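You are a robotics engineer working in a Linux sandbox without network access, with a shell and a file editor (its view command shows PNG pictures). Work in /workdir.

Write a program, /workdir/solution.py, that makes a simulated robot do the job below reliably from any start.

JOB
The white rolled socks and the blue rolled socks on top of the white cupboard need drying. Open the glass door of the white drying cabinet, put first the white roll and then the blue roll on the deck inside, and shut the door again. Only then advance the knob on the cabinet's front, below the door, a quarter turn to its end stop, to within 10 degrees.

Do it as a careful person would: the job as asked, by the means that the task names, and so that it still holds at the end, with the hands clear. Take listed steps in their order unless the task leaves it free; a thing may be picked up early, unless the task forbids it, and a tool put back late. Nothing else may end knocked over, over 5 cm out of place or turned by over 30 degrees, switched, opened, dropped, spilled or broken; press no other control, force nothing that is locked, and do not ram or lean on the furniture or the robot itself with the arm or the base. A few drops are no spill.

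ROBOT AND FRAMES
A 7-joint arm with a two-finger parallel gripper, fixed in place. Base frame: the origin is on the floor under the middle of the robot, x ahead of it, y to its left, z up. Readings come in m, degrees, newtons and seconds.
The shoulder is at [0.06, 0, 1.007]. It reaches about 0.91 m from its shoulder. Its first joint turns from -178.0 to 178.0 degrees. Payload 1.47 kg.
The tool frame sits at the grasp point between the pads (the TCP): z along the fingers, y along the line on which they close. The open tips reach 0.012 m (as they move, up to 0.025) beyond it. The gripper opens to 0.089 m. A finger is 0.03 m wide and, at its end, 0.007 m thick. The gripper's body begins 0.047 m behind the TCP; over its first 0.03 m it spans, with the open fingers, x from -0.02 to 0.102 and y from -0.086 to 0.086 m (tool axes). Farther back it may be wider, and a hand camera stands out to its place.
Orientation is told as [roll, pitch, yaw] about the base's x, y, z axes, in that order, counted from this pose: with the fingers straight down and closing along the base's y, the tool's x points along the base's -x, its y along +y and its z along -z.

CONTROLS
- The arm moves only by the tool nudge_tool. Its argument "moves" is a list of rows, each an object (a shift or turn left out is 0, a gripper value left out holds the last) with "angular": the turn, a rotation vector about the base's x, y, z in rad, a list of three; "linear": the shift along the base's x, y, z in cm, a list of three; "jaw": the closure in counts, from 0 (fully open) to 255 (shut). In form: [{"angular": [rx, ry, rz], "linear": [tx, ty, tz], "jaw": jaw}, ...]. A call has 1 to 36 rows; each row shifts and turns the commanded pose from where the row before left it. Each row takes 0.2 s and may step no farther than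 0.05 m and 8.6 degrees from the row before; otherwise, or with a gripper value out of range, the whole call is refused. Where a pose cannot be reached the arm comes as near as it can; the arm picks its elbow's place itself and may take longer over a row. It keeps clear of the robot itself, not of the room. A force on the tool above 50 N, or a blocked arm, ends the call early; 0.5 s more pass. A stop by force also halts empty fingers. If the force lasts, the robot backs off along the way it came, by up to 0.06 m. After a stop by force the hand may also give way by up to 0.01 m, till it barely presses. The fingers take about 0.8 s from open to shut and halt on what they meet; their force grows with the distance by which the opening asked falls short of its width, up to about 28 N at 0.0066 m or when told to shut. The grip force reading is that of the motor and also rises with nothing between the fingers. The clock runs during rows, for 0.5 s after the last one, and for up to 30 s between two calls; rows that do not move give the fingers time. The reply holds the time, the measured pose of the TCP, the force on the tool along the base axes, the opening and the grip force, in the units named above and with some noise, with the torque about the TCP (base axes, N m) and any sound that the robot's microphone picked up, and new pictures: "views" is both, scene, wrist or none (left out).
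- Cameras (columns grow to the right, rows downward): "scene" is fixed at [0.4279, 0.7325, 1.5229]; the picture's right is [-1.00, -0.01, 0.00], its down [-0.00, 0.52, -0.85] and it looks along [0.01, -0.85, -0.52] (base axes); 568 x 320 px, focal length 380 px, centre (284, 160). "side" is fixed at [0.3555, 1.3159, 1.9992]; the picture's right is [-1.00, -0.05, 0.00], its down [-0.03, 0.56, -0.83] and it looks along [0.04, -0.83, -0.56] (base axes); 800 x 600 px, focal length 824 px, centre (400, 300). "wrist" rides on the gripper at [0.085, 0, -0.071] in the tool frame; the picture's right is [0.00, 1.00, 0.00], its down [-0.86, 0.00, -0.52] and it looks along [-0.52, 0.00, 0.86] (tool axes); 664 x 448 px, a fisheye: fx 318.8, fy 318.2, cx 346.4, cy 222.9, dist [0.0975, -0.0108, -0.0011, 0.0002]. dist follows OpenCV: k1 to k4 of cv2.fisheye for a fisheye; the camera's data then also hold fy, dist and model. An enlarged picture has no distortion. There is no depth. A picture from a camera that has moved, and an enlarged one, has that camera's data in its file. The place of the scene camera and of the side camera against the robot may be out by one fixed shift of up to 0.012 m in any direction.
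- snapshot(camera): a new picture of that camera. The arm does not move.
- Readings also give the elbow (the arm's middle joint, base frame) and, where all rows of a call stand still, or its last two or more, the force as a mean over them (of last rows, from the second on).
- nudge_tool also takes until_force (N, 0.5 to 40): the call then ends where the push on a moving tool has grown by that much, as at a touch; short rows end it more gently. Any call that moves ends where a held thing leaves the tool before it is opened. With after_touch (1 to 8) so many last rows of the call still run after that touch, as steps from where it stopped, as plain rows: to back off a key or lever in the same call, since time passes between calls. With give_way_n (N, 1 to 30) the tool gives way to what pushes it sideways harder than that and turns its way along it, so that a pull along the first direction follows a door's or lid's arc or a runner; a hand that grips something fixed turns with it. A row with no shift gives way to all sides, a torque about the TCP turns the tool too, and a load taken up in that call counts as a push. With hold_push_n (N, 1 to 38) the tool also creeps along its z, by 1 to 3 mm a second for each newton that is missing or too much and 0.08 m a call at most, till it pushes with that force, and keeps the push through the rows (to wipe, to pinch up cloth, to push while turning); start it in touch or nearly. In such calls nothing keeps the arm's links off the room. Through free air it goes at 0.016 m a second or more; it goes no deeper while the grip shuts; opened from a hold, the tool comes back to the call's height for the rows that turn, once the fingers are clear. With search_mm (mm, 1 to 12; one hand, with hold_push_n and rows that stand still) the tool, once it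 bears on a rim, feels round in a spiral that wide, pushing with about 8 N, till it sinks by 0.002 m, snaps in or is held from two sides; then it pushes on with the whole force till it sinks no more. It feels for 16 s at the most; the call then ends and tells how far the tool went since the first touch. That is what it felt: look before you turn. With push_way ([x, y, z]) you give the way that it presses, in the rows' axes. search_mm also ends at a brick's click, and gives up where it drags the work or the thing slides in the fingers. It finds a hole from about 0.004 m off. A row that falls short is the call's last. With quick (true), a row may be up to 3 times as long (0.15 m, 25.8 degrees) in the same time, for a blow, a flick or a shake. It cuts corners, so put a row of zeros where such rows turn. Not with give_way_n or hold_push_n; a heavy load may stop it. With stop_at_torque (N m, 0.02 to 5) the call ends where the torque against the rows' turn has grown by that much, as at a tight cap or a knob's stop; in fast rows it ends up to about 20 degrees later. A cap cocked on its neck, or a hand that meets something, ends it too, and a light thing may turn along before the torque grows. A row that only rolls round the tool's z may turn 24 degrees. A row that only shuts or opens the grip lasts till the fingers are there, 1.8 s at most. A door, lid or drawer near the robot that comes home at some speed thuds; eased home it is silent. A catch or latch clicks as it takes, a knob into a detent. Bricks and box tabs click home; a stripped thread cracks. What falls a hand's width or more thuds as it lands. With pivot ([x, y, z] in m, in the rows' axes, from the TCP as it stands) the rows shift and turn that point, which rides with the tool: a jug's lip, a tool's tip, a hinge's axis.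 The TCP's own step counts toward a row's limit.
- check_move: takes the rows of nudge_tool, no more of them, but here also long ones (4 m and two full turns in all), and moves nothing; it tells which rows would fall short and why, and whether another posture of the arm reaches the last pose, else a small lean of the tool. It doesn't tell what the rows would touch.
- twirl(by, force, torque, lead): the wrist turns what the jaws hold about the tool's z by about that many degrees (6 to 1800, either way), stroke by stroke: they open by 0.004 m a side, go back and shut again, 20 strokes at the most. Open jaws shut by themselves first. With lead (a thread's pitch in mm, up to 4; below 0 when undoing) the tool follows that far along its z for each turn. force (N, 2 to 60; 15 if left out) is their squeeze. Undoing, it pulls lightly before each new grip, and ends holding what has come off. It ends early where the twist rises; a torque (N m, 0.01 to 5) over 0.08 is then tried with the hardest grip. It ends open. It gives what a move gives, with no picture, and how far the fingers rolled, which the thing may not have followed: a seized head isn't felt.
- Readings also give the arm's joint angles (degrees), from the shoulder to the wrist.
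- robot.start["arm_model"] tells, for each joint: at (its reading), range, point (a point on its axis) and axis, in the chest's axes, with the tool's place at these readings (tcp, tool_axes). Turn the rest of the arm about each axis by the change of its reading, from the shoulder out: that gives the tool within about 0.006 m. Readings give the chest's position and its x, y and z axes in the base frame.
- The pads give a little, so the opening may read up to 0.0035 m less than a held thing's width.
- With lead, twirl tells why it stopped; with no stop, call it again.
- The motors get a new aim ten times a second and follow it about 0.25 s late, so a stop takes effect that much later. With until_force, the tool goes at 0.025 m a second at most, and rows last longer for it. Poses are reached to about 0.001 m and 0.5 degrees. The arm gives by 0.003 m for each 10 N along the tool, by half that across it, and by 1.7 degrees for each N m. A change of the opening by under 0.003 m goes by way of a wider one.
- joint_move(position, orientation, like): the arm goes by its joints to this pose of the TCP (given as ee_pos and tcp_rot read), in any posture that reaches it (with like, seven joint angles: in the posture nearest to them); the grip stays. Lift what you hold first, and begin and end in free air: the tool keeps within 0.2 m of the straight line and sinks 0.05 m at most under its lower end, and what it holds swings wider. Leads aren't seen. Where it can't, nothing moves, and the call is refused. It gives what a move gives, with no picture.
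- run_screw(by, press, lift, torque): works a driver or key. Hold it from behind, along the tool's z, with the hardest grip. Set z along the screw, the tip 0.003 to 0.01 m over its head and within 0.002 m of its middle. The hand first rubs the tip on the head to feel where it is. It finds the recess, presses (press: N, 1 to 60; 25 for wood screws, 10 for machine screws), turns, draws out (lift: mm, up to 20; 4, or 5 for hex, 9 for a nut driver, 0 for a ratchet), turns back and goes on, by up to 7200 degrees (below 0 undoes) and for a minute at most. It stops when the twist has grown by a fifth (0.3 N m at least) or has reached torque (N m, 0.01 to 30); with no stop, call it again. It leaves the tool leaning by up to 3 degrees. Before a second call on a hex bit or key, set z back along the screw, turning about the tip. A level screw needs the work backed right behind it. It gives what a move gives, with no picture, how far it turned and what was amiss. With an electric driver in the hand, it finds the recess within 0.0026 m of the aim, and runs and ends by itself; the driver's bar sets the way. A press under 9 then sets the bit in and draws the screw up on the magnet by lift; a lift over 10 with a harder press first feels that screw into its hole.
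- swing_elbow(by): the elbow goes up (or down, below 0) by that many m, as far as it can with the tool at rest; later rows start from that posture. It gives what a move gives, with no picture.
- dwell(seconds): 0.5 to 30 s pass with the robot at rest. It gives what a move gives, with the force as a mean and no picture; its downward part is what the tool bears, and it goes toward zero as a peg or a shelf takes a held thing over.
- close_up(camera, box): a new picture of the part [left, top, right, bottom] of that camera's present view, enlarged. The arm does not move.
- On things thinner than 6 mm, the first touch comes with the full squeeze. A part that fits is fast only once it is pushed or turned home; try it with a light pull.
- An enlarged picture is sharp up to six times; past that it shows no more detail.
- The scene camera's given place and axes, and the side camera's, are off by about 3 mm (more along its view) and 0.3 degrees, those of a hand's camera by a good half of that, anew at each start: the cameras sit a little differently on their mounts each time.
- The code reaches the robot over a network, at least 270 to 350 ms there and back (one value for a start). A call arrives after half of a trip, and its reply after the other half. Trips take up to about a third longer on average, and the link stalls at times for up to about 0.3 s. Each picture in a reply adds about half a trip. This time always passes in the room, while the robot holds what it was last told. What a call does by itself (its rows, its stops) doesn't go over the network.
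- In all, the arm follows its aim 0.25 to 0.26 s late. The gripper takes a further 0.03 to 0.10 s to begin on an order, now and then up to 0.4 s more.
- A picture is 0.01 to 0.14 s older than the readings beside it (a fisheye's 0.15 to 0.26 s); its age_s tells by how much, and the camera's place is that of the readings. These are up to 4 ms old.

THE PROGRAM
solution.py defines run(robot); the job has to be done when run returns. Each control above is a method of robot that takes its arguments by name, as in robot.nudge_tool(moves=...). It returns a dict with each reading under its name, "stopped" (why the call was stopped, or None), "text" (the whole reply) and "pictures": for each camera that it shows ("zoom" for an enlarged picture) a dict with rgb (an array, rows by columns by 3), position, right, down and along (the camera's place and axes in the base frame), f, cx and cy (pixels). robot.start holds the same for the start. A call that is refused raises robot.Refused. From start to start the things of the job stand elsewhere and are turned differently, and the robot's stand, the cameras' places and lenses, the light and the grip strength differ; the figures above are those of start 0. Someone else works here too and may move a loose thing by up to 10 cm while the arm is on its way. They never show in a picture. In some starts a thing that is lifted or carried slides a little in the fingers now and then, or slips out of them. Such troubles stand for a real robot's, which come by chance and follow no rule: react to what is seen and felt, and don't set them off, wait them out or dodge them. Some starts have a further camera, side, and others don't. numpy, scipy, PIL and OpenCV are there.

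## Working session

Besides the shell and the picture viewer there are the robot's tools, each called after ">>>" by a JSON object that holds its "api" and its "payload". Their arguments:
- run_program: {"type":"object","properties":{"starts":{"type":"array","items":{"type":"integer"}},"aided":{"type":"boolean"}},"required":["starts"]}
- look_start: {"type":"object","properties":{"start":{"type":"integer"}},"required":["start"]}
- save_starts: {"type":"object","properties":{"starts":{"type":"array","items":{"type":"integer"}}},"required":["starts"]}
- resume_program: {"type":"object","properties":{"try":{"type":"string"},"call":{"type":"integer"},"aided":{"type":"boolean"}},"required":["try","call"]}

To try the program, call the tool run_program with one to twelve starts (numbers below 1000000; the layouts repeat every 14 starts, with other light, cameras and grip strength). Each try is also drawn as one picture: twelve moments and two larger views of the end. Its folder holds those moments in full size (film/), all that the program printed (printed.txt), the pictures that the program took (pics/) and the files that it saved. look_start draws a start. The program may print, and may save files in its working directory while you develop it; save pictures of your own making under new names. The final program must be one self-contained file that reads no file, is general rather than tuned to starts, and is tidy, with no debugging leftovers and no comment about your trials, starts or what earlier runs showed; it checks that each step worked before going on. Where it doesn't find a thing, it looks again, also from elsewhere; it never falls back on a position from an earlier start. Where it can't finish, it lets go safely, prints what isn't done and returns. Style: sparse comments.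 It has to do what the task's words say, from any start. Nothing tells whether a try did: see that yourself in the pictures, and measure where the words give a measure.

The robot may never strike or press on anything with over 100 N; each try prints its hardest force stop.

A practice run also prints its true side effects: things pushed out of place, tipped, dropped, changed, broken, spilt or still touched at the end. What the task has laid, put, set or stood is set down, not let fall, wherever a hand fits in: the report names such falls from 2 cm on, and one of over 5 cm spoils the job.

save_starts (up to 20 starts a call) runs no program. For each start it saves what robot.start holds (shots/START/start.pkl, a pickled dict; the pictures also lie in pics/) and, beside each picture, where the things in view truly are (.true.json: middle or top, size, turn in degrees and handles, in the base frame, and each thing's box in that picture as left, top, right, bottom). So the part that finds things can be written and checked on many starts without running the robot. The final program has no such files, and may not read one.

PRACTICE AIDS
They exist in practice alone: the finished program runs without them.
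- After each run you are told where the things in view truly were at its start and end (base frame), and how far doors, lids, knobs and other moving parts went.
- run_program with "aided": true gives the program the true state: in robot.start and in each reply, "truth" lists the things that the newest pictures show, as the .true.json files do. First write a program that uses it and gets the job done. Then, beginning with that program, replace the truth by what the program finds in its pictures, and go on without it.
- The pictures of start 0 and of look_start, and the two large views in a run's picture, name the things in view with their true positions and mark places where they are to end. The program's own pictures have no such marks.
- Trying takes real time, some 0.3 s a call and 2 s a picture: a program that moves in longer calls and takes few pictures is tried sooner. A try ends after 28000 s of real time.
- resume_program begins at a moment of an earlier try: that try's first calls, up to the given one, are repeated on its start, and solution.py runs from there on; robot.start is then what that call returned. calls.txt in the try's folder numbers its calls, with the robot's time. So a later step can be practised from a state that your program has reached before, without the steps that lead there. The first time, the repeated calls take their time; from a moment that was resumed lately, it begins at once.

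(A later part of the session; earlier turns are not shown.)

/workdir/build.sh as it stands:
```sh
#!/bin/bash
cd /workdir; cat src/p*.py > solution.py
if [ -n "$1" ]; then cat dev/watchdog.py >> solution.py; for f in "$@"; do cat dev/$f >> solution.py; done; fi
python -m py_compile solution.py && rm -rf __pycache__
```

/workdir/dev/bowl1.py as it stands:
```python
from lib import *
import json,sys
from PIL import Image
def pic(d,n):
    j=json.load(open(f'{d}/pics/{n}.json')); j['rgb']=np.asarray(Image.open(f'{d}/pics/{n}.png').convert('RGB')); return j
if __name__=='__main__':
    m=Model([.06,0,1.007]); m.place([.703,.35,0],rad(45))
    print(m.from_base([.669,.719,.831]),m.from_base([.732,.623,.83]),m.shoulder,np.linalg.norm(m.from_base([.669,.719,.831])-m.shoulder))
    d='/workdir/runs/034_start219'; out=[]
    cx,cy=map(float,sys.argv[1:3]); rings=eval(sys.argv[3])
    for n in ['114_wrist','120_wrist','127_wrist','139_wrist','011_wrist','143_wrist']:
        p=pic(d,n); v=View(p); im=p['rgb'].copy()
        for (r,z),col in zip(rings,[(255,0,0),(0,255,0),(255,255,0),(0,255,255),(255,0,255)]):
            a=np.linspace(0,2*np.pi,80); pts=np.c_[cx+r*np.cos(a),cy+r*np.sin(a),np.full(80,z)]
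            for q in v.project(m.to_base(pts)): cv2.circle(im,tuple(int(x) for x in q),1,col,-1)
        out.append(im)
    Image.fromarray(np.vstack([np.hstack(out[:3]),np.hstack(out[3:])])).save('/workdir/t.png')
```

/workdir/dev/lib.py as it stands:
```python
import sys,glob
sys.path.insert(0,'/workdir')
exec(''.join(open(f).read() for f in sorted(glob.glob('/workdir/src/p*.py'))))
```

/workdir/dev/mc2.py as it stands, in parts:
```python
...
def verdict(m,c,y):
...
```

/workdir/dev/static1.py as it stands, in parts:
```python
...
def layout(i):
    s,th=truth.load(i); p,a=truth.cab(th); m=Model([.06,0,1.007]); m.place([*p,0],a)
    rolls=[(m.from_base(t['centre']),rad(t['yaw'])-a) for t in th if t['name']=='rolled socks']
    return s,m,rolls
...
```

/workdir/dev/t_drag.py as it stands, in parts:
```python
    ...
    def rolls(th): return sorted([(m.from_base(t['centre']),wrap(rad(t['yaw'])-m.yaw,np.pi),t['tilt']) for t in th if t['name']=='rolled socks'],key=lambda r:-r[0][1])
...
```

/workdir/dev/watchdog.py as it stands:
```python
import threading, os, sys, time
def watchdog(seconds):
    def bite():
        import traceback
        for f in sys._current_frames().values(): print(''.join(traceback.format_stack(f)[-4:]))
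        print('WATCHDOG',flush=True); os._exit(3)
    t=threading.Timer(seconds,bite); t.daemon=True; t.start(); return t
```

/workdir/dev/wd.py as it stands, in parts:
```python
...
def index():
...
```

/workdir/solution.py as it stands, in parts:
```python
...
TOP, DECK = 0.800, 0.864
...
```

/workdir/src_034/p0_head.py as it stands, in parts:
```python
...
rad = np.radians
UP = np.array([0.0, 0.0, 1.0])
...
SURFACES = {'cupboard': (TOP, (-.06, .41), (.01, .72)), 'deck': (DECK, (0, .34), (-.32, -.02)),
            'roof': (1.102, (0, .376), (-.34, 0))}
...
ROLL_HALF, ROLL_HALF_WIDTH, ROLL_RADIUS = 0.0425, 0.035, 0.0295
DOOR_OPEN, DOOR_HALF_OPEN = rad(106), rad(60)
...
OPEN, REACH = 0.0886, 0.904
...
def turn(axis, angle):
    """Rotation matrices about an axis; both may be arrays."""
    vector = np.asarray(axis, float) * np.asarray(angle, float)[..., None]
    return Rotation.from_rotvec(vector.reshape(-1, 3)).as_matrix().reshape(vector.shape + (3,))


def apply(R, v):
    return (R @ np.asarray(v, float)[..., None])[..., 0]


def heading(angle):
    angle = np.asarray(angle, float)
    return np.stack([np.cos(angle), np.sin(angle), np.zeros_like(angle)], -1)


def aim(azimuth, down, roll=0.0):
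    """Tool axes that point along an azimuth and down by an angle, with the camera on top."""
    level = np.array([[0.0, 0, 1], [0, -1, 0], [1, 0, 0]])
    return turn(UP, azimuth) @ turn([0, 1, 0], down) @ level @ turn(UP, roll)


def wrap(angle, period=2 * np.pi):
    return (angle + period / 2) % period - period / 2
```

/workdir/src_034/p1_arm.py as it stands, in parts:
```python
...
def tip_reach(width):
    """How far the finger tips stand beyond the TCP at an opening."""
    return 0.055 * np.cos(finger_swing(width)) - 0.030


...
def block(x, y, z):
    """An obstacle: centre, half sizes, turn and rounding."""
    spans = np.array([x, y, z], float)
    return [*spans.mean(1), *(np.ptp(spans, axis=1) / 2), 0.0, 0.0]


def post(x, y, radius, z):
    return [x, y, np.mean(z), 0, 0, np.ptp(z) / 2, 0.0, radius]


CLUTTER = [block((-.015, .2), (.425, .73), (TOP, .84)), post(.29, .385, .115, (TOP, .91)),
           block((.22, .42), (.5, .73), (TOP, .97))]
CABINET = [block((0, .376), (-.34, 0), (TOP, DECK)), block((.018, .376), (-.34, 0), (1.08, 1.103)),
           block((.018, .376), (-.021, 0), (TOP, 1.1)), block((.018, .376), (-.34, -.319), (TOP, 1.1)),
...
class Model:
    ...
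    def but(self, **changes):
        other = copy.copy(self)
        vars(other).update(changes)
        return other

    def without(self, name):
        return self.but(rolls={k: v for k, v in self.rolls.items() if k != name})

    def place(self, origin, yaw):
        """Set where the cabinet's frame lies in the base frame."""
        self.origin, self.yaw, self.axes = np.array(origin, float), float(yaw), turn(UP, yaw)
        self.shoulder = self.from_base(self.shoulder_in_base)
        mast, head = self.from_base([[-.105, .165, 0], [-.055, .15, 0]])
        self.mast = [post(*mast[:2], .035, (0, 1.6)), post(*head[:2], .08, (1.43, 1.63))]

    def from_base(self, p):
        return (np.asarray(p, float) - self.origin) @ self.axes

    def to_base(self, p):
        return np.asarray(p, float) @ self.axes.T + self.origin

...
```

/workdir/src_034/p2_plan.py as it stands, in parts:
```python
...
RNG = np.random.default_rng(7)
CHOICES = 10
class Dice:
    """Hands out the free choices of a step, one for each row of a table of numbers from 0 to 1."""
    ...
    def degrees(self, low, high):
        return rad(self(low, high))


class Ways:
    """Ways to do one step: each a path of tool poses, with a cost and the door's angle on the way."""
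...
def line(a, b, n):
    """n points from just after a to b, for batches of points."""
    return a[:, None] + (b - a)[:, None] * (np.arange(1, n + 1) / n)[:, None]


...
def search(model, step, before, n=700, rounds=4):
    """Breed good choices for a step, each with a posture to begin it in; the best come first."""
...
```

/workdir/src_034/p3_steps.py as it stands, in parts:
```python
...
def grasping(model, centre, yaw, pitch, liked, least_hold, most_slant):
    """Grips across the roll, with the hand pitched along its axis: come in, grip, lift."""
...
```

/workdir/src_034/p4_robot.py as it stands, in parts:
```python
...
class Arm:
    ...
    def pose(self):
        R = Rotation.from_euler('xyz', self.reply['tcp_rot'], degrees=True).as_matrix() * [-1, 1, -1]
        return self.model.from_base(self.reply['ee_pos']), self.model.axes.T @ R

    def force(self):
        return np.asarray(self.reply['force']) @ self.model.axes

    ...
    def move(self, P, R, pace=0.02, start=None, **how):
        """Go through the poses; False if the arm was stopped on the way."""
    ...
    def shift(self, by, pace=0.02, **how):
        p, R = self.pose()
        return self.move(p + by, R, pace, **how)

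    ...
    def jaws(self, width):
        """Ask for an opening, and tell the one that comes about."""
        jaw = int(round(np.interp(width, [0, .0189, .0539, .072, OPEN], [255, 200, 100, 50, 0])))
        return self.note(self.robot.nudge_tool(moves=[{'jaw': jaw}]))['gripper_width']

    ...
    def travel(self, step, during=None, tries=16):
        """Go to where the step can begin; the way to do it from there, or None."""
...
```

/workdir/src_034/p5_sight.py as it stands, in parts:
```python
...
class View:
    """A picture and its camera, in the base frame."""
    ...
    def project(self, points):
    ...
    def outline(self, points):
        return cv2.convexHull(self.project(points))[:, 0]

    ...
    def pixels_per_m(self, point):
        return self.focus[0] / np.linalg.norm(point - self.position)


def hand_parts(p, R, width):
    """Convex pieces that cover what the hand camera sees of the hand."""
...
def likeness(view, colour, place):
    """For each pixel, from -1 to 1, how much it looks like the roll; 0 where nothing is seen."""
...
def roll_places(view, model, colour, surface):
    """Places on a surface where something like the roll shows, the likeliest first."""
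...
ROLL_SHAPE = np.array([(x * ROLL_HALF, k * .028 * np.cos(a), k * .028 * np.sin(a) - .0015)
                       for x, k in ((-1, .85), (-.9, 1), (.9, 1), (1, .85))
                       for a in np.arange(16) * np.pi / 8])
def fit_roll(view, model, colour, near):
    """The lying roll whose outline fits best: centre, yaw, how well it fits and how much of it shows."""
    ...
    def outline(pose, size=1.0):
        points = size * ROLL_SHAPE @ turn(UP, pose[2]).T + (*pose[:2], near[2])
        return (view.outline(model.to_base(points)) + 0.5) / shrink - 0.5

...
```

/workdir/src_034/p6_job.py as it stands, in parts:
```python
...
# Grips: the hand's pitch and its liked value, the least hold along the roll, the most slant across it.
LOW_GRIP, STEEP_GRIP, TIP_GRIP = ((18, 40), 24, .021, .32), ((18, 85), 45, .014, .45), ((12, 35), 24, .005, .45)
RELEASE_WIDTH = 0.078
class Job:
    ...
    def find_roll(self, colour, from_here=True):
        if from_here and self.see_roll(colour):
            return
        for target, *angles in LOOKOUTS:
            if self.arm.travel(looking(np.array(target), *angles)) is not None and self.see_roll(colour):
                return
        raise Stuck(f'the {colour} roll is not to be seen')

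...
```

View /workdir/t.png

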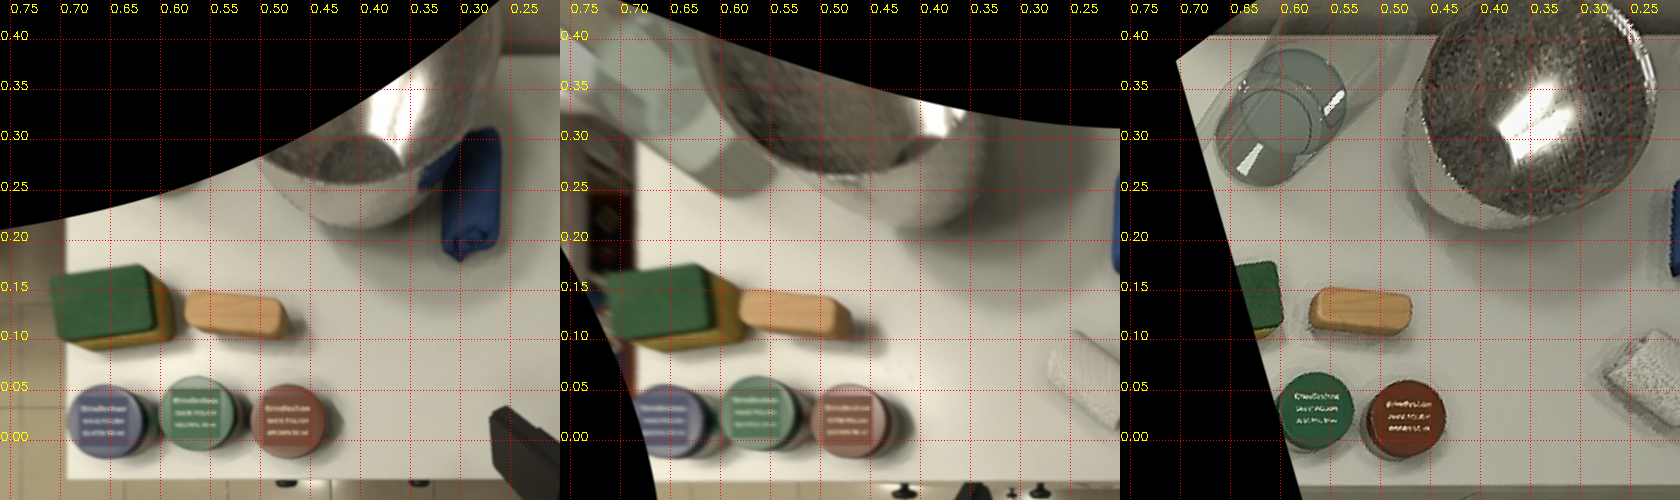

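```bash
cd /workdir; python - <<'E'
p='src/p1_arm.py'; s=open(p).read()
old=s[s.index("CLUTTER = ["):s.index("CABINET = [")]
new='''BOWL = [post(.283, .4, radius, z) for radius, z in ((.075, (TOP, .83)), (.093, (.83, .86)), (.11, (.86, .912)))]
CLUTTER = [*BOWL, block((-.02, .065), (.43, .7), (TOP, .83)), block((.092, .178), (.463, .71), (TOP, .842)),
           block((.22, .42), (.51, .73), (TOP, .97))]
'''
s=s.replace(old,new); open(p,'w').write(s)
E
cat dev/t_drag.py; cat dev/t_resume.py; cat dev/variant.txt; for d in runs/*; do if grep -q "def drag\|drag" $d/solution.py 2>/dev/null; then echo $d; fi; done | head; for r in 025 026 027 028 029 030 031 032; do echo == $r; cut -c1-200 runs/${r}_start206/printed.txt | head -12; done
```

```text
def dragging_t(model,centre,yaw,V):
    outward = unit((centre - model.shoulder) * [1, 1, 0])
    axis=heading(yaw)*np.sign(heading(yaw)@outward)
    across=np.cross(UP,axis); across*=np.sign(across@outward); pull=unit(-across-V.get('mix',0)*axis)
    def step(dice):
        along=dice(*V['along'])
        R = aim(np.arctan2(outward[1], outward[0]) + dice.degrees(-25, 25), dice.degrees(*V['down']), rad(V.get('roll',0)))
        low=.015*abs(R[:,2,0])+.007*abs(R[:,2,1])
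        tips = centre + along[:, None] * axis + V['behind']*across + (0.03+low)[:,None]*UP
        p = tips - tip_reach(0) * R[..., 2]
        stroke = p[:, None] + .06*pull*STROKE[:,None]
        P = np.concatenate([line(p + 0.11 * UP - 0.06 * outward, p + 0.03 * UP, 4), p[:, None], stroke, stroke[:, -1:] + 0.06 * UP], 1)
        good=(np.linalg.norm(p - model.shoulder, axis=1) < .9)
        return Ways(P,R,np.where(good,-.3*along,np.inf),along=along,pull=np.tile(pull,(dice.n,1)))
    return step

def run(robot):
    wd=watchdog(1500); np.set_printoptions(precision=3,suppress=True,linewidth=200)
    start=robot.start; start.setdefault('arm_model',{'point':[[.06,0,0]]})
    arm=Arm(robot); m=arm.model
    def tr(): return robot.snapshot(camera='wrist')['truth']
    th=tr(); m.place([.703,.35,0],rad(45)); m.door=rad(106.1)
    def rolls(th): return sorted([(m.from_base(t['centre']),wrap(rad(t['yaw'])-m.yaw,np.pi),t['tilt']) for t in th if t['name']=='rolled socks'],key=lambda r:-r[0][1])
    m.rolls={k:r[:2] for k,r in enumerate(rolls(th))}
    def say(tag):
        r=rolls(tr())[0]; p,R=arm.pose(); print(tag,'F',arm.force().round(),'tip',((p+tip_reach(0)*R[:,2])*1000).round().astype(int),'roll',(r[0]*1000).round().astype(int),round(np.degrees(r[1])),'tilt',r[2],'d',round(np.linalg.norm(r[0]-m.shoulder),3),flush=True); return r
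    for V in eval(open('/workdir/dev/variant.txt').read()):
        arm.jaws(V.get('w',0)); c,y=m.rolls[0]
        w=arm.travel(dragging_t(m,c,y,V),m.without(0))
        if w is None: print(V,'no way'); continue
        P,R=w.P[0],w.R[0,0]; print(V,w.facts['along'],R[:,2])
        arm.move(P[:4],R,until_force=4); arm.move(P[4]-.02*UP,R,.003,until_force=2); say('down')
        for k in range(V.get('n',3)):
            arm.shift(V.get('len',.015)*w.facts['pull'][0],.003,hold_push_n=V['hold'],push_way=[0,0,-1]); say(k)
        arm.shift(.06*UP); r=say('end'); m.rolls[0]=r[:2]
    wd.cancel()

# resume: place the cabinet from the truth, then go on from a given step
def _resume_run(robot):
    V=eval(open('/workdir/dev/variant.txt').read())
    robot.start.setdefault('arm_model',{'point':[[.06,0,0]]})
    job=Job(robot); m=job.model; th=robot.start['truth']
    d=[t for t in th if t['name']=='shoe dryer door'][0]
    m.place([*d['pivot'][:2],0],rad(V['yaw'])); m.door=rad(d['now']); m.rolls={k:(np.array([*c[:2],c[3] if len(c)>3 else .8295]),rad(c[2])) for k,c in V['rolls'].items()}
    exec(V['do'],globals(),{'job':job})
run=_resume_run
dict(yaw=45,rolls={'white':(.094,-.211,0,.8935)},do="job.find_roll('blue'); job.stow('blue')")
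runs/008_start0
runs/008_start10
runs/008_start11
runs/008_start12
runs/008_start13
runs/008_start2
runs/008_start3
runs/008_start4
runs/008_start5
runs/008_start7
== 025
[0.6741, 0.5573, 0.9035] [11.9, 61.1, -116.0] [66.5, 61.4, -38.5, 66.0, 115.3, 20.7, -95.0] 0.0887
{'name': 'shoe dryer door', 'centre': [0.546, 0.256, 0.985], 'handles': [[0.41, 0.229, 0.985]], 'moves': 'turns', 'axis': [0.0, 0.0, -1.0], 'pivot': [0.703, 0.35, 0.98], 'now': 106.1, 'shut_open': [0.
{'name': 'rolled socks', 'centre': [0.919, 0.267, 0.894], 'size': [0.085, 0.07, 0.059], 'yaw': -135.0, 'tilt': 0, 'foot_top_z': [0.864, 0.923]}
{'name': 'rolled socks', 'centre': [0.716, 0.635, 0.83], 'size': [0.085, 0.07, 0.059], 'yaw': 79.0, 'tilt': 0, 'foot_top_z': [0.8, 0.859]}
== 026
[0.7111, 0.6016, 0.8297] [12.5, 61.3, -115.4] [52.9, 96.7, -70.8, 19.6, 116.7, 21.7, -55.3] 0.0887
{'name': 'shoe dryer door', 'centre': [0.546, 0.256, 0.985], 'handles': [[0.41, 0.229, 0.985]], 'moves': 'turns', 'axis': [0.0, 0.0, -1.0], 'pivot': [0.703, 0.35, 0.98], 'now': 106.1, 'shut_open': [0.
{'name': 'rolled socks', 'centre': [0.919, 0.267, 0.894], 'size': [0.085, 0.07, 0.059], 'yaw': -135.0, 'tilt': 0, 'foot_top_z': [0.864, 0.923]}
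{'name': 'rolled socks', 'centre': [0.731, 0.632, 0.83], 'size': [0.085, 0.07, 0.059], 'yaw': 95.0, 'tilt': 0, 'foot_top_z': [0.8, 0.859]}
== 027
0.3 [-0.0006 -0.0016 -0.0004] [11.9, 61.1, -116.0] [-0.7, -0.7, 0.4] [64.1, 67.3, -38.0, 58.7, 114.5, 19.7, -92.1] None [0.716, 0.635, 0.83] 79.0 0
0.5 [ 0.0002 -0.0012  0.0009] [11.9, 61.1, -116.0] [0.5, 0.2, 1.4] [62.1, 72.2, -38.2, 52.0, 112.2, 19.0, -87.7] None [0.716, 0.635, 0.83] 79.0 0
0.6 [ 0.     -0.002   0.0003] [12.0, 61.2, -115.9] [-0.1, -0.4, -0.9] [61.0, 74.8, -38.4, 48.7, 111.1, 18.6, -85.7] None [0.716, 0.635, 0.83] 79.0 0
0.65 [ 0.0005 -0.0019 -0.0006] [12.0, 61.1, -115.9] [0.1, 0.2, 0.5] [60.4, 76.5, -38.7, 46.4, 110.1, 18.3, -83.9] None [0.716, 0.635, 0.83] 79.0 0
0.7 [-0.0001 -0.001   0.0007] [12.0, 61.2, -115.9] [0.3, -0.9, -0.1] [59.9, 77.9, -39.0, 44.2, 109.1, 18.1, -82.0] None [0.716, 0.635, 0.83] 79.0 0
0.75 [ 0.0007 -0.0008 -0.0003] [12.0, 61.1, -115.9] [-0.4, 0.4, 0.1] [58.9, 80.0, -39.7, 41.3, 107.6, 17.9, -79.4] None [0.716, 0.635, 0.83] 79.0 0
0.8 [ 0.0006 -0.0007 -0.0012] [12.0, 61.1, -115.9] [-0.4, 0.2, 0.3] [58.1, 82.0, -40.4, 38.4, 106.3, 17.7, -76.9] None [0.716, 0.635, 0.83] 79.0 0
0.85 [ 0.0003 -0.0003  0.0002] [12.0, 61.1, -115.9] [0.8, 0.3, -0.2] [57.3, 83.8, -41.2, 35.6, 104.8, 17.6, -74.2] None [0.716, 0.635, 0.83] 79.0 0
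0.9 [ 0.0005 -0.0005  0.0005] [12.1, 61.1, -115.8] [0.9, -0.2, -0.1] [56.2, 86.0, -42.5, 32.3, 102.9, 17.6, -70.8] None [0.716, 0.635, 0.83] 79.0 0
0.95 [ 0.0002 -0.0004 -0.0008] [12.0, 61.1, -115.9] [-0.1, 0.1, -0.8] [54.4, 89.3, -44.4, 27.2, 100.5, 17.5, -65.8] None [0.719, 0.635, 0.83] 80.0 0
1.0 [-0.0012  0.0001 -0.0014] [12.0, 61.0, -115.9] [0.8, 0.1, 0.3] [51.4, 96.2, -62.1, 17.5, 106.7, 19.9, -53.8] None [0.727, 0.633, 0.83] 85.0 0
== 028
{'way': 'axis', 'along': (-0.025, -0.015), 'down': (15, 30), 'hold': 4} {'along': array([-0.015]), 'pull': array([[-0.829, -0.559, -0.   ]])} [ 0.857 -0.187 -0.48 ] [-0.213 -0.977  0.   ]
down F [ 0.707  0.283 -0.4  ] tips [0.198 0.183 0.872] roll [0.211 0.192 0.83 ] 34 tilt 0 d 0.93
0 F [-0.495 -0.354  1.4  ] tips [0.187 0.175 0.868] roll [0.206 0.19  0.828] 35 tilt 0 d 0.926
1 F [0.636 0.212 1.7  ] tips [0.174 0.166 0.866] roll [0.199 0.184 0.834] 35 tilt 15 d 0.918
end F [0.212 0.212 0.1  ] tips [0.173 0.166 0.925] roll [0.206 0.187 0.83 ] 35 tilt 0 d 0.925
{'way': 'axis', 'along': (-0.025, -0.015), 'down': (15, 30), 'hold': 12} {'along': array([-0.015]), 'pull': array([[-0.819, -0.574, -0.   ]])} [ 0.847 -0.208 -0.489] [-0.239 -0.971  0.   ]
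down F [-0.283 -0.424 -0.2  ] tips [0.193 0.179 0.872] roll [0.206 0.187 0.829] 35 tilt 0 d 0.926
0 F [-0.566 -0.566  5.3  ] tips [0.181 0.171 0.864] roll [0.2   0.183 0.832] 35 tilt 14 d 0.92
1 F [0.212 0.071 7.4  ] tips [0.17  0.163 0.86 ] roll [0.193 0.177 0.837] 34 tilt 28 d 0.912
end F [-0.071 -0.212  1.2  ] tips [0.167 0.162 0.911] roll [0.204 0.187 0.83 ] 35 tilt 0 d 0.924
{'way': 'axis', 'along': (-0.03, -0.02), 'down': (35, 50), 'hold': 6} {'along': array([-0.021]), 'pull': array([[-0.819, -0.574, -0.   ]])} [ 0.785 -0.102 -0.611] [-0.129 -0.992  0.   ]
down F [0.707 0.99  0.4  ] tips [0.187 0.175 0.871] roll [0.204 0.187 0.829] 35 tilt 0 d 0.924
== 029
{'along': (-0.03, -0.028), 'down': (15, 35), 'hold': 4, 'behind': 0, 'len': 0.015, 'n': 4} [-0.028] [ 0.906 -0.171 -0.386]
down F [ 0.  0. -0.] tip [200 157 854] roll [221 161 864] 34 tilt 6 d 0.936
0 F [ 0.  1. -1.] tip [188 167 842] roll [209 170 852] 34 tilt 6 d 0.925
1 F [ 1.  1. -1.] tip [177 177 830] roll [197 180 840] 34 tilt 6 d 0.915
2 F [1. 0. 4.] tip [166 186 821] roll [187 190 831] 34 tilt 6 d 0.906
3 F [ 2. -0.  3.] tip [154 196 822] roll [174 199 831] 35 tilt 6 d 0.894
end F [-1. -0. -1.] tip [153 196 878] roll [174 199 889] 34 tilt 6 d 0.884
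{'along': (-0.03, -0.028), 'down': (15, 35), 'hold': 4, 'behind': 0.01, 'len': 0.015, 'n': 4} [-0.029] [ 0.813 -0.098 -0.574]
down F [-0.  0. -0.] tip [158 175 911] roll [114 218 831] 26 tilt 19 d 0.835
0 F [-1. -0.  0.] tip [150 188 897] roll [114 218 831] 26 tilt 19 d 0.835
1 F [ 1.  0. -1.] tip [142 201 884] roll [114 218 831] 26 tilt 19 d 0.835
2 F [ 0. -0.  2.] tip [134 212 871] roll [114 218 830] 27 tilt 19 d 0.835
== 030
{'along': (-0.03, -0.028), 'down': (15, 35), 'hold': 4, 'behind': 0, 'len': 0.015, 'n': 4} [-0.028] [ 0.865 -0.113 -0.489]
down F [0. 0. 0.] tip [201 158 872] roll [219 180 830] 50 tilt 0 d 0.939
0 F [-0.  0.  1.] tip [189 168 867] roll [213 186 829] 52 tilt 16 d 0.933
1 F [0. 1. 2.] tip [177 178 863] roll [206 192 831] 52 tilt 33 d 0.925
2 F [ 1.  0. -0.] tip [166 187 857] roll [202 196 833] 53 tilt 48 d 0.92
3 F [0. 1. 0.] tip [155 198 845] roll [202 196 833] 53 tilt 48 d 0.92
end F [-0.  0. -0.] tip [154 197 905] roll [202 196 833] 53 tilt 48 d 0.92
{'along': (-0.03, -0.028), 'down': (15, 35), 'hold': 4, 'behind': 0.01, 'len': 0.015, 'n': 4} [-0.028] [ 0.833 -0.052 -0.55 ]
down F [ 1.  0. -0.] tip [192 168 877] roll [202 196 833] 53 tilt 48 d 0.92
0 F [0. 0. 2.] tip [180 177 874] roll [197 201 832] 53 tilt 61 d 0.916
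1 F [-1. -1.  1.] tip [168 186 870] roll [191 205 832] 53 tilt 74 d 0.91
2 F [-0.  1. -1.] tip [156 195 862] roll [190 206 834] 54 tilt 76 d 0.909
== 031
== 032
```

```bash
cd /workdir/dev; cat > why219.py <<'E'
from mc2 import *
from bowl1 import pic
s,m,_=layout(9); c=np.array([.2369,.285,.8295]); y=rad(-2)
for i in range(3): print(verdict(m.but(door=DOOR_OPEN),c,y))
d='/workdir/runs/034_start219'
for n in ['118_wrist','120_wrist','124_wrist','127_wrist','139_wrist','143_wrist']:
    p=pic(d,n); R=np.array([p['right'],p['down'],p['along']]); cam=np.array([[0,1,0],[-.86,0,-.52],[-.52,0,.86]]); T=R.T@cam
    v=View(p,hand_parts(p['position']-T@[.085,0,-.071],T,OPEN))
    pl=[q for sf in SURFACES.values() for q in roll_places(v,m,'blue',sf)[:5]]
    print(n,[(f[0].round(3),round(np.degrees(f[1])),round(f[2],2),round(f[3],2)) for f in (fit_roll(v,m,'blue',q) for q in pl)])
E
OMP_NUM_THREADS=1 timeout 300 python why219.py
```

```text
-
-
-
118_wrist [(array([0.238, 0.292, 0.83 ]), 0, np.float64(0.83), np.float32(0.94))]
120_wrist [(array([0.235, 0.29 , 0.83 ]), 2, np.float64(0.85), np.float32(0.76))]
124_wrist [(array([0.245, 0.295, 0.83 ]), 2, np.float64(0.8), np.float32(0.95))]
127_wrist [(array([0.242, 0.294, 0.83 ]), 0, np.float64(0.76), np.float32(1.07))]
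139_wrist [(array([0.239, 0.292, 0.83 ]), 1, np.float64(0.86), np.float32(1.07))]
143_wrist [(array([0.242, 0.293, 0.83 ]), 3, np.float64(0.8), np.float32(1.07))]
```

```bash
cd /workdir; python truth.py | awk '{print}' | cut -c1-200 | awk '!s[$2 $3]++' | head -20; sed -n 60,120p dev/fake.py
```

```text
     0 L 0 yaw   0 sh [-0.534  0.2  ] S cam [0.43 0.73 1.52] | [0.009 0.328] ax   43 d 0.585 | [0.063 0.198] ax  -45 d 0.623
     1 L 1 yaw  45 sh [-0.752  0.158] S cam [0.03 0.7  1.76] | [0.063 0.243] ax   45 d 0.838 | [0.262 0.234] ax   -5 d 1.032
     2 L 2 yaw  45 sh [-0.552  0.157] S cam [-0.39  0.96  1.67] | [0.025 0.134] ax  -69 d 0.603 | [0.156 0.217] ax   85 d 0.732
     3 L 3 yaw   0 sh [-0.584  0.2  ] S cam [0.45 0.68 1.56] | [0.013 0.301] ax   77 d 0.631 | [0.01  0.132] ax   82 d 0.624
     4 L 4 yaw  90 sh [-0.494  0.34 ] S cam [-0.24  0.47  1.65] | [0.007 0.1  ] ax   68 d 0.583 | [0.161 0.076] ax  -37 d 0.728
     5 L 5 yaw   0 sh [-0.534  0.2  ] S cam [0.49 0.9  1.79] | [0.103 0.067] ax   -1 d 0.674 | [0.019 0.236] ax   82 d 0.582
     6 L 6 yaw  45 sh [-0.702  0.207] S cam [-0.05  0.75  1.62] | [0.188 0.086] ax   50 d 0.916 | [-0.001  0.285] ax  -86 d 0.728
     7 L 7 yaw  90 sh [-0.444  0.29 ] S cam [-0.52  0.44  1.57] | [0.167 0.228] ax   -3 d 0.639 | [0.111 0.331] ax   80 d 0.584
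     8 L 8 yaw   0 sh [-0.584  0.25 ] S cam [0.57 0.56 1.63] | [0.155 0.109] ax  -19 d 0.773 | [0.035 0.238] ax   19 d 0.644
     9 L 9 yaw  45 sh [-0.702  0.207] S cam [0.24 0.8  1.77] | [0.059 0.219] ax   53 d 0.782 | [0.214 0.173] ax   -3 d 0.933
    10 L10 yaw  45 sh [-0.702  0.207] S cam [0.04 0.77 1.71] | [0.008 0.298] ax   60 d 0.738 | [0.211 0.192] ax   34 d 0.930
    11 L11 yaw   0 sh [-0.534  0.25 ] S cam [0.53 0.58 1.68] | [0.035 0.341] ax    3 d 0.603 | [0.034 0.18 ] ax  -26 d 0.599
    12 L12 yaw  45 sh [-0.351  0.357] S cam [ 0.08 -0.54  1.77] | [0.082 0.255] ax  -34 d 0.479 | [0.155 0.059] ax    5 d 0.614
    13 L13 yaw  45 sh [-0.701  0.208] S cam [ 0.42 -0.26  1.86] | [0.106 0.301] ax   77 d 0.832 | [0.217 0.155] ax   15 d 0.937
        s.robot.near=None; f=s.arm.travel; got=[]
        s.arm.travel=lambda *a,**k:(got.append(f(*a,**k)),got[-1])[1]
        ok=Job.stroke(s,colour,kind); del s.arm.travel
        if not ok: return False
        d=(got[-1].P[0,-2]-got[-1].P[0,STROKE_LEAD])*[1,1,0]; L=np.linalg.norm(d)
        w=s.robot.w; c,y=w.rolls[colour]; w.rolls[colour]=c+unit(d)*(.04 if kind is raking else L-.025),y; return True
G['cabinet_pose']=lambda v,g:(g,40)
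N=collections.Counter()
def count(name,bad):
    f=G[name]
    def g(*a,**k):
        r=f(*a,**k); N[name]+=1; N[name+'!']+=bool(bad(r)); return r
    G[name]=g
count('plan',lambda r:r is None); count('search',lambda r:not len(r[0]))
def random_layout(seed):
    g=np.random.default_rng(seed)
    if seed<14 or seed>=1400:
        s,m,rolls=layout(seed%14); m.rolls=dict(zip(('white','blue'),rolls)); return m,rad(s['joint angles']),g
    while True:
        far=g.random()<.3
        base,yaw=((-.744,.25),45) if far else ((-.394-.05*g.integers(6),.2+.05*g.integers(5)),g.choice([0,0,0,45,45,90,90,-45,135]))
        if not far and base[0]>-.55 and base[1]<.33: continue
        m=Model([.06,0,1.007]); m.place(-turn(UP,rad(yaw))@[*base,0],rad(yaw)); m.rolls={}
        for k in 'white','blue':
            while True:
                c=np.array([g.uniform(0,.22 if far else .18),g.uniform(.055,.35),.8295]); y=g.uniform(-np.pi/2,np.pi/2)
                ends=c+np.outer([-.03,0,.03],heading(y))
                if gap_to(ends,CLUTTER[:1]+CABINET).min()>.04 and np.hypot(*(ends[:,:2]-(.29,.385)).T).min()>.14 and all(np.linalg.norm(c-o)>.125 for o,_ in m.rolls.values()): break
            m.rolls[k]=c,y
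        to=m.to_base([-.15,-.02,0])-[.06,0,0]; q=rad([0,-8,0,97,0,91,0]); q[0]=np.arctan2(to[1],to[0]); q[6]=wrap(np.pi+q[0]); q[6]=np.clip(q[6],-2.8,2.8)
        if m.clearance(q[None])[0]>.03: return m,q,g
def one(seed):
    m,q,g=random_layout(seed); G['RNG']=np.random.default_rng(seed); N.clear(); t0=time.process_time()
    desc=f"{m.shoulder[:2]} {np.degrees(m.yaw):.0f} "+' '.join(f'{c[:2]} {np.degrees(wrap(y,np.pi)):.0f}' for c,y in m.rolls.values())
    r=Fake(m,q,g); G['Job_']=Job; buf=io.StringIO()
    with contextlib.redirect_stdout(buf):
        try: run_(r)
        except Exception: print(traceback.format_exc()[-600:])
    ok=buf.getvalue().startswith('Both') and len(buf.getvalue().splitlines())==1
    L=[np.linalg.norm(np.diff(c,axis=0),axis=1) for c in r.carry]; void=sum(l[(c[1:,0]<-.05)].sum() for l,c in zip(L,r.carry))
    return dict(seed=seed,ok=ok,desc=desc,text=buf.getvalue().strip(),t=r.t,cpu=time.process_time()-t0,least=r.least,where=r.where,n=len(L),len=sum(l.sum() for l in L),void=void,top=np.mean([c[:,2].max() for c in r.carry] or [0]),noroute=N['plan!'],noway=N['search!'],plans=N['plan'])
import inspect
src=''.join(open(f).read() for f in sorted(glob.glob('/workdir/src/p*.py')))
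exec(src[src.index('def run(robot)'):].replace('def run(','def run_(').replace('Job(robot)','FJob(robot)'))
if __name__=='__main__':
    seeds=eval(sys.argv[1]); R=[]
    with mp.Pool(2) as p:
        for r in p.imap_unordered(one,seeds):
            R.append(r)
            if not r['ok'] or r['least']<-.003 or r['noroute']>3 or len(sys.argv)>2: print(r['seed'],r['desc'],f"t {r['t']:.0f} cpu {r['cpu']:.0f} least {r['least']:.3f} {r['where']} n {r['n']} len {r['len']:.2f} noroute {r['noroute']} noway {r['noway']}",'' if r['ok'] else r["text"][-330:],flush=True)
    print('ok',sum(r['ok'] for r in R),'/',len(R),*[f"{k} {np.mean([r[k] for r in R if r['ok']]):.3f}" for k in 't cpu least n len void top noroute noway plans'.split()])
```

```bash
cd /workdir/dev; cat > why219.py <<'E'
from mc2 import *
import lib; G=vars(lib)
s,m,_=layout(9); y=rad(-2); m.door=DOOR_OPEN
for v in (.285,.2):
  for D in (.95,.955,.9585,.963,.967):
    c=np.array([m.shoulder[0]+np.sqrt(D*D-.1775**2-(v-m.shoulder[1])**2),v,.8295]); row=f'{v} {D:.4f}'
    for reach,hold in ((.904,.005),(.906,.005),(.904,.002),(.906,.002)):
        G['REACH']=reach
        st=grasping(m,c,y,(12,35),24,hold,.45); t=RNG.random((20000,CHOICES)); k=np.isfinite(st(Dice(t)).cost).sum()
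        row+=f' | {k:4d} '+''.join(str(int(len(search(m,st,m.but(rolls={0:(c,y)}))[0])>0)) for _ in range(3))
    print(row,flush=True)
E
OMP_NUM_THREADS=1 timeout 500 python why219.py
```

```text
0.285 0.9500 |  573 111 |  953 111 | 1030 111 | 1433 111
0.285 0.9550 |   15 111 |  172 111 |  272 111 |  575 111
0.285 0.9585 |    0 000 |    2 000 |   14 111 |   99 111
0.285 0.9630 |    0 000 |    0 000 |    0 000 |    0 000
0.285 0.9670 |    0 000 |    0 000 |    0 000 |    0 000
0.2 0.9500 |  638 111 | 1043 111 | 1187 111 | 1422 111
0.2 0.9550 |   27 111 |  203 111 |  340 111 |  594 111
0.2 0.9585 |    0 000 |    1 000 |   20 111 |  145 111
0.2 0.9630 |    0 000 |    0 000 |    0 000 |    0 000
0.2 0.9670 |    0 000 |    0 000 |    0 000 |    0 000
```

```bash
cd /workdir/dev; cat > ov3.py <<'E'
from mc2 import *
from bowl1 import pic,Image
s,m,_=layout(9); c=np.array([.2369,.285,.8305]); y=rad(-2)
d='/workdir/runs/034_start219'; out=[]
for n,c,y in [('114_wrist',np.array([.2135,.1725,.83]),rad(-3))]+[(n,c,y) for n in ['118_wrist','120_wrist','124_wrist','127_wrist','139_wrist']]:
    p=pic(d,n); R=np.array([p['right'],p['down'],p['along']]); cam=np.array([[0,1,0],[-.86,0,-.52],[-.52,0,.86]]); T=R.T@cam
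    v=View(p,hand_parts(p['position']-T@[.085,0,-.071],T,OPEN)); f=fit_roll(v,m,'blue',c); print(n,f[0]-c,f[2:])
    q=v.project(m.to_base(c)); h=.09*v.pixels_per_m(m.to_base(c)); k=250/h
    M=np.float32([[k,0,250-k*q[0]],[0,k,250-k*q[1]]]); im=cv2.warpAffine(p['rgb'],M,(500,500),flags=cv2.INTER_CUBIC)
    L=cv2.warpAffine(np.float32(likeness(v,'blue',m.to_base(c))),M,(500,500)); cs,_=cv2.findContours(np.uint8(L>0),cv2.RETR_LIST,cv2.CHAIN_APPROX_NONE); cv2.drawContours(im,cs,-1,(255,255,0),1)
    for cc,yy,col in ((c,y,(0,255,0)),(f[0],f[1],(255,0,0))):
        o=v.outline(m.to_base(ROLL_SHAPE@turn(UP,yy).T+cc)); cv2.polylines(im,[np.int32((o-q)*k+250)],True,col,1)
    out.append(im)
Image.fromarray(np.vstack([np.hstack(out[:3]),np.hstack(out[3:])])).save('/workdir/t.png')
E
timeout 200 python ov3.py
```

```text
114_wrist [0.001 0.006 0.   ] (np.float64(0.9385610347615198), np.float32(1.0474937))
118_wrist [0.004 0.009 0.   ] (np.float64(0.8047462327622422), np.float32(0.9703738))
120_wrist [-0.002  0.005  0.   ] (np.float64(0.8494414605109347), np.float32(0.7540106))
124_wrist [0.008 0.007 0.   ] (np.float64(0.8061608315341984), np.float32(0.9269536))
127_wrist [0.003 0.007 0.   ] (np.float64(0.752104716872333), np.float32(1.0688366))
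139_wrist [0.001 0.007 0.   ] (np.float64(0.8573799668046473), np.float32(1.0754406))
```

View /workdir/t.png

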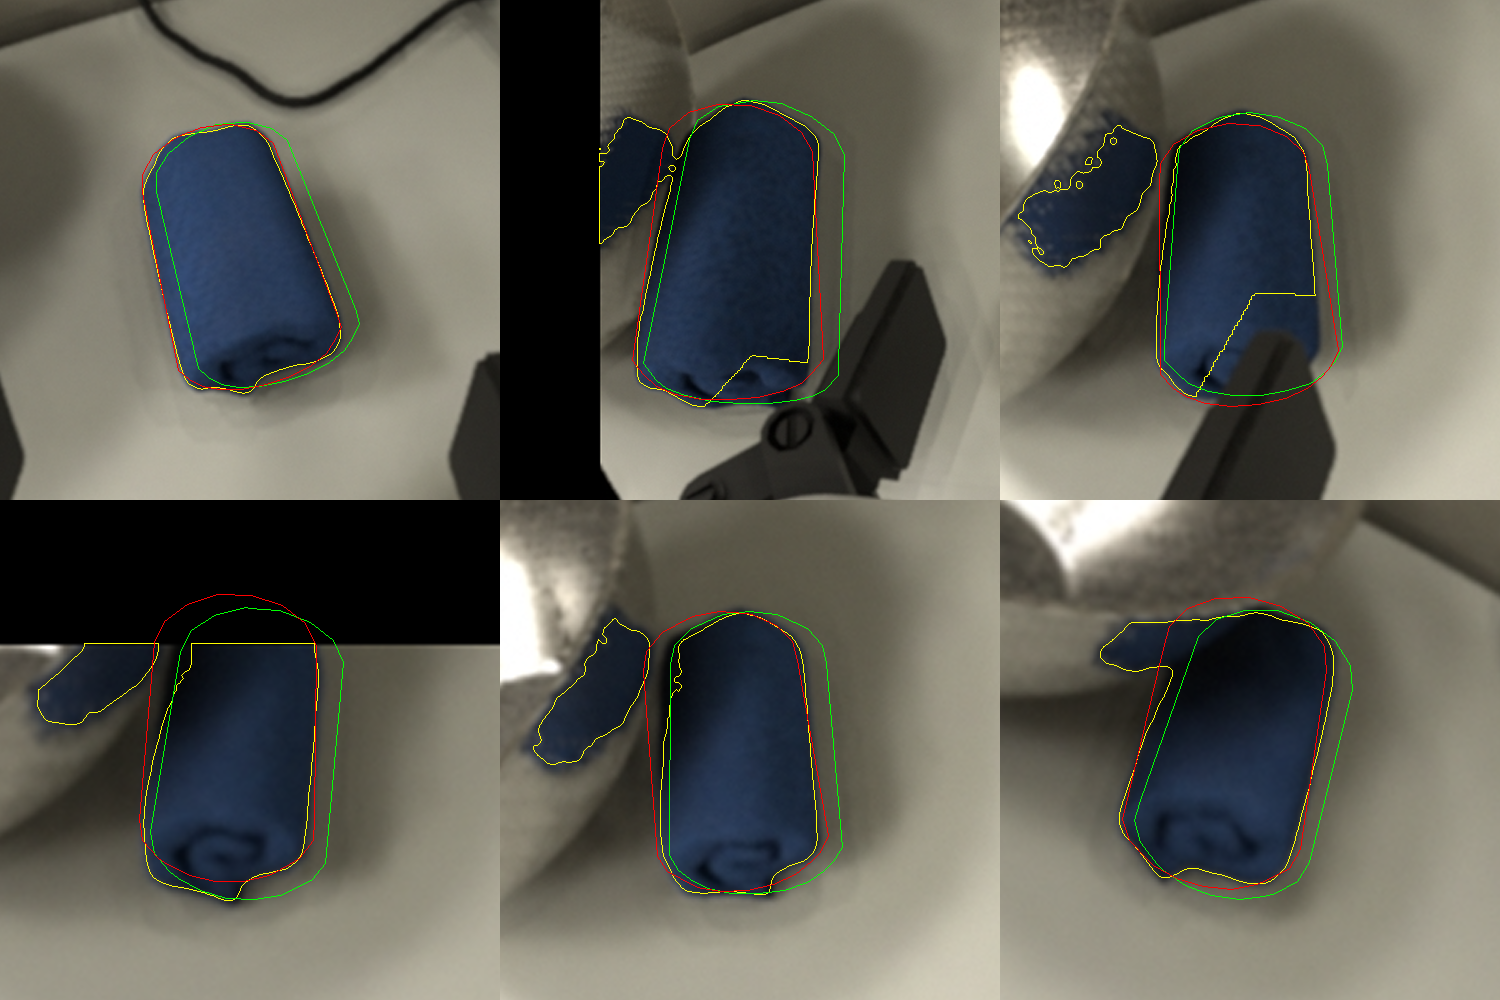

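```bash
cd /workdir; sed -i 's/((12, 35), 24, .005, .45)/((12, 35), 24, .002, .45)/' src/p6_job.py; echo "dict(yaw=45,rolls={'white':(.0976,-.2348,-20,.8935)},do=\"job.find_roll('blue'); job.stow('blue')\")" > dev/variant.txt; ./build.sh t_resume.py log.py
```

```text
(no output)
```

>>> {"api": "resume_program", "payload": {"try": "034_start219", "call": 91, "aided": true}}

```text
start 219: the program ran to its end; ended at 265 s after 9 calls; force stops 0; side effects: none; picture: runs/035_start219/film.png
truly, at the start (base frame, m): shoe dryer door middle [0.836, 0.225, 0.985], turned to 0.0 degrees (shut 0.0, open 110.0); rolled socks middle [0.59, 0.547, 0.83], turned -82.0 degrees; rolled socks middle [0.732, 0.623, 0.83], turned -138.0 degrees; shoe dryer knob middle [0.869, 0.172, 0.829], turned to 0.0 degrees (shut 0.0, open 90.0)
truly, at the end (base frame, m): shoe dryer door middle [0.546, 0.256, 0.985], turned to 106.5 degrees (shut 0.0, open 110.0); rolled socks middle [0.938, 0.253, 0.894], turned -155.0 degrees; rolled socks middle [0.669, 0.719, 0.831], turned -137.0 degrees; shoe dryer knob middle [0.869, 0.172, 0.829], turned to 0.0 degrees (shut 0.0, open 90.0); shoe drying cabinet cord middle [0.873, 0.687, 0.825]; rinsing bowl middle [0.622, 0.834, 0.853], turned -45.0 degrees; shoe drying cabinet plug middle [0.883, 0.769, 0.95], turned -45.0 degrees; brown polish lid middle [0.385, 0.697, 0.819], turned -45.0 degrees; brown shoe polish tin middle [0.385, 0.697, 0.81], turned -45.0 degrees; nail brush middle [0.424, 0.806, 0.817], turned -51.0 degrees; shoe drying cabinet middle [0.956, 0.362, 0.951], turned -45.0 degrees; neutral polish lid middle [0.325, 0.768, 0.819], turned -45.0 degrees; neutral shoe polish tin middle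 [0.325, 0.768, 0.81], turned -45.0 degrees; top left shoe care cupboard drawer middle [0.415, 0.811, 0.63], slid to 0.0 (shut 0.0, open 0.348)
truly, parts that move: shoe dryer door turns from 0 (shut) to 110 (open) degrees: 0 at the start, 0 to 106.5 on the way, 106.5 at the end; shoe dryer knob turns from 0 (shut) to 90 (open) degrees: 0 at the start, 0 to 0 on the way, 0 at the end; top left shoe care cupboard drawer slides from 0 (shut) to 348 (open) mm: 0 at the start, 0 to 0 on the way, 0 at the end; shoe care cupboard door turns from 0 (shut) to 108 (open) degrees: 0 at the start, 0 to 0 on the way, 0 at the end; top right shoe care cupboard drawer slides from 0 (shut) to 348 (open) mm: 0 at the start, 0 to 0 on the way, 0 at the end
Traceback (most recent call last):
  File "solution.py", line 1490, in run
    try: _run(Proxy())
         ~~~~^^^^^^^^^
  File "solution.py", line 1406, in _resume_run
    exec(V['do'],globals(),{'job':job})
    ~~~~^^^^^^^^^^^^^^^^^^^^^^^^^^^^^^^
  File "<string>", line 1, in <module>
  File "solution.py", line 1448, in g
    try: r=f(self,*a,**k)
           ~^^^^^^^^^^^^^
  File "solution.py", line 1317, in stow
    raise Stuck(f'the {colour} roll is out of reach')
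<run_path>.Stuck: the blue roll is out of reach
```

```bash
cd /workdir; cut -c1-200 runs/035_start219/log.txt | uniq -c
```

```text
      1 find_roll blue @ 0
      1   # 1 truth door 106.5 | roll [ 0.098 -0.234  0.894] -20 | roll [0.238 0.286 0.831] -2 | knob 0.0 | drawer 0.0
      1   . fit_roll ([0.237 0.291 0.83 ] -0.013 0.872 0.781)
      1   -> see_roll blue = True [0.237 0.291 0.83 ] -1
      1 stow blue @ 2
      1   pick blue ((18 40) 24 0.021 0.320) @ 2
      1     -> jaws 0.089 = 0.089 
      3     . search NO WAY
      1     -> travel grasping m = None 
      1   -> pick = False 
      1   bring_nearer blue @ 3
      1     pick blue ((18 85) 45 0.014 0.450) @ 3
      1       -> jaws 0.089 = 0.089 
      3       . search NO WAY
      1       -> travel grasping m = None 
      1     -> pick = False 
      1     stroke blue raking @ 4
      1       -> jaws 0 = 0.000 
      3       . search NO WAY
      1       -> travel raking m = None 
      1     -> stroke = False 
      1     stroke blue rolling @ 5
      1       -> jaws 0 = 0.000 
      3       . search NO WAY
      1       -> travel rolling m = None 
      1     -> stroke = False 
      1     pick blue ((12 35) 24 0.002 0.450) @ 6
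      1       -> jaws 0.089 = 0.089 
      3       . search NO WAY
      1       -> travel grasping m = None 
      1     -> pick = False 
      1   -> bring_nearer = False 
      1   find_roll blue @ 7
      1     # 8 truth door 106.5 | roll [ 0.098 -0.234  0.894] -20 | roll [0.238 0.286 0.831] -2 | knob 0.0 | drawer 0.0
      1     . fit_roll ([0.237 0.291 0.83 ] -0.012 0.872 0.779)
      1     -> see_roll blue = True [0.237 0.291 0.83 ] -1
      2   . search NO WAY
      1   -> can_take blue ((18 85) 45 0.014 0.450) 1.047 = False 
      2   . search NO WAY
      1   -> can_take blue ((12 35) 24 0.002 0.450) 1.047 = False 
      4   . search NO WAY
      1   -> can_move blue 1.047 = False 
      1   !! stow Stuck('the blue roll is out of reach')
      1 real 14 robot 263.3
```

```bash
cd /workdir; cat > dev/t_nip.py <<'E'

def nip_t(model,centre,yaw,V):
    along=yaw+np.pi*(heading(yaw)@(centre-model.shoulder)<0)
    def step(dice):
        deep=dice(*V['deep']); skew=dice.degrees(*V.get('skew',(-5,5)))
        R=aim(along+skew,dice.degrees(*V.get('down',(20,32))))
        corner=centre+np.outer(deep-ROLL_HALF,heading(along))+np.outer(dice(*V.get('high',(.002,.008))),UP)
        p=corner-apply(R,[.015,0,tip_reach(2*ROLL_RADIUS)])
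        P=np.concatenate([line(p-.09*R[...,2],p,6),line(p,p-V.get('pull',.02)*heading(along),3)],1)
        return Ways(P,R,np.where(np.linalg.norm(p-model.shoulder,axis=1)<.9062,-3*deep,np.inf),deep=deep)
    return step

def run(robot):
    wd=watchdog(1500); np.set_printoptions(precision=3,suppress=True,linewidth=200)
    robot.start.setdefault('arm_model',{'point':[[.06,0,0]]})
    job=Job(robot); arm,m=job.arm,job.model
    m.place([.703,.35,0],rad(45)); m.door=rad(106.5)
    def say(tag):
        th=robot.snapshot(camera='wrist')['truth']
        r=sorted([(m.from_base(t['centre']),wrap(rad(t['yaw'])-m.yaw,np.pi),t['tilt']) for t in th if t['name']=='rolled socks'],key=lambda r:-r[0][1])[0]; p,R=arm.pose()
        print(tag,'F',arm.force().round(),'w',m.width,'reach',round(np.linalg.norm(p-m.shoulder),4),'elbow',round(np.degrees(arm.q[3])),'roll',(r[0]*1000).round().astype(int),round(np.degrees(r[1])),'tilt',r[2],'d',round(np.linalg.norm(r[0]-m.shoulder),3),flush=True)
    job.find_roll('blue')
    for V in eval(open('/workdir/dev/variant.txt').read()):
        arm.jaws(OPEN); c,y=m.rolls['blue']
        w=arm.travel(nip_t(m,c,y,V),m.without('blue'))
        if w is None: print(V,'no way'); continue
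        P,R=w.P[0],w.R[0,0]; print(V,'seen',c,'deep',w.facts['deep'],R[:,2])
        arm.move(P[:6],R,until_force=4); say('in'); print('  miss',arm.pose()[0]-P[5]); arm.jaws(V.get('w',0)); say('shut')
        arm.move(P[6:],R,.005); say('pulled'); arm.jaws(OPEN); arm.shift(-.06*R[:,2]); job.find_roll('blue')
    wd.cancel()
E
echo "[dict(deep=(.004,.02),pull=.012),dict(deep=(.0085,.009),pull=.012),dict(deep=(.006,.0065),pull=.012),dict(deep=(.004,.0045),pull=.012),dict(deep=(.002,.0025),pull=.012),dict(deep=(.004,.0045),pull=.012,w=.044)]" > dev/variant.txt; ./build.sh t_nip.py
```

```text
(no output)
```

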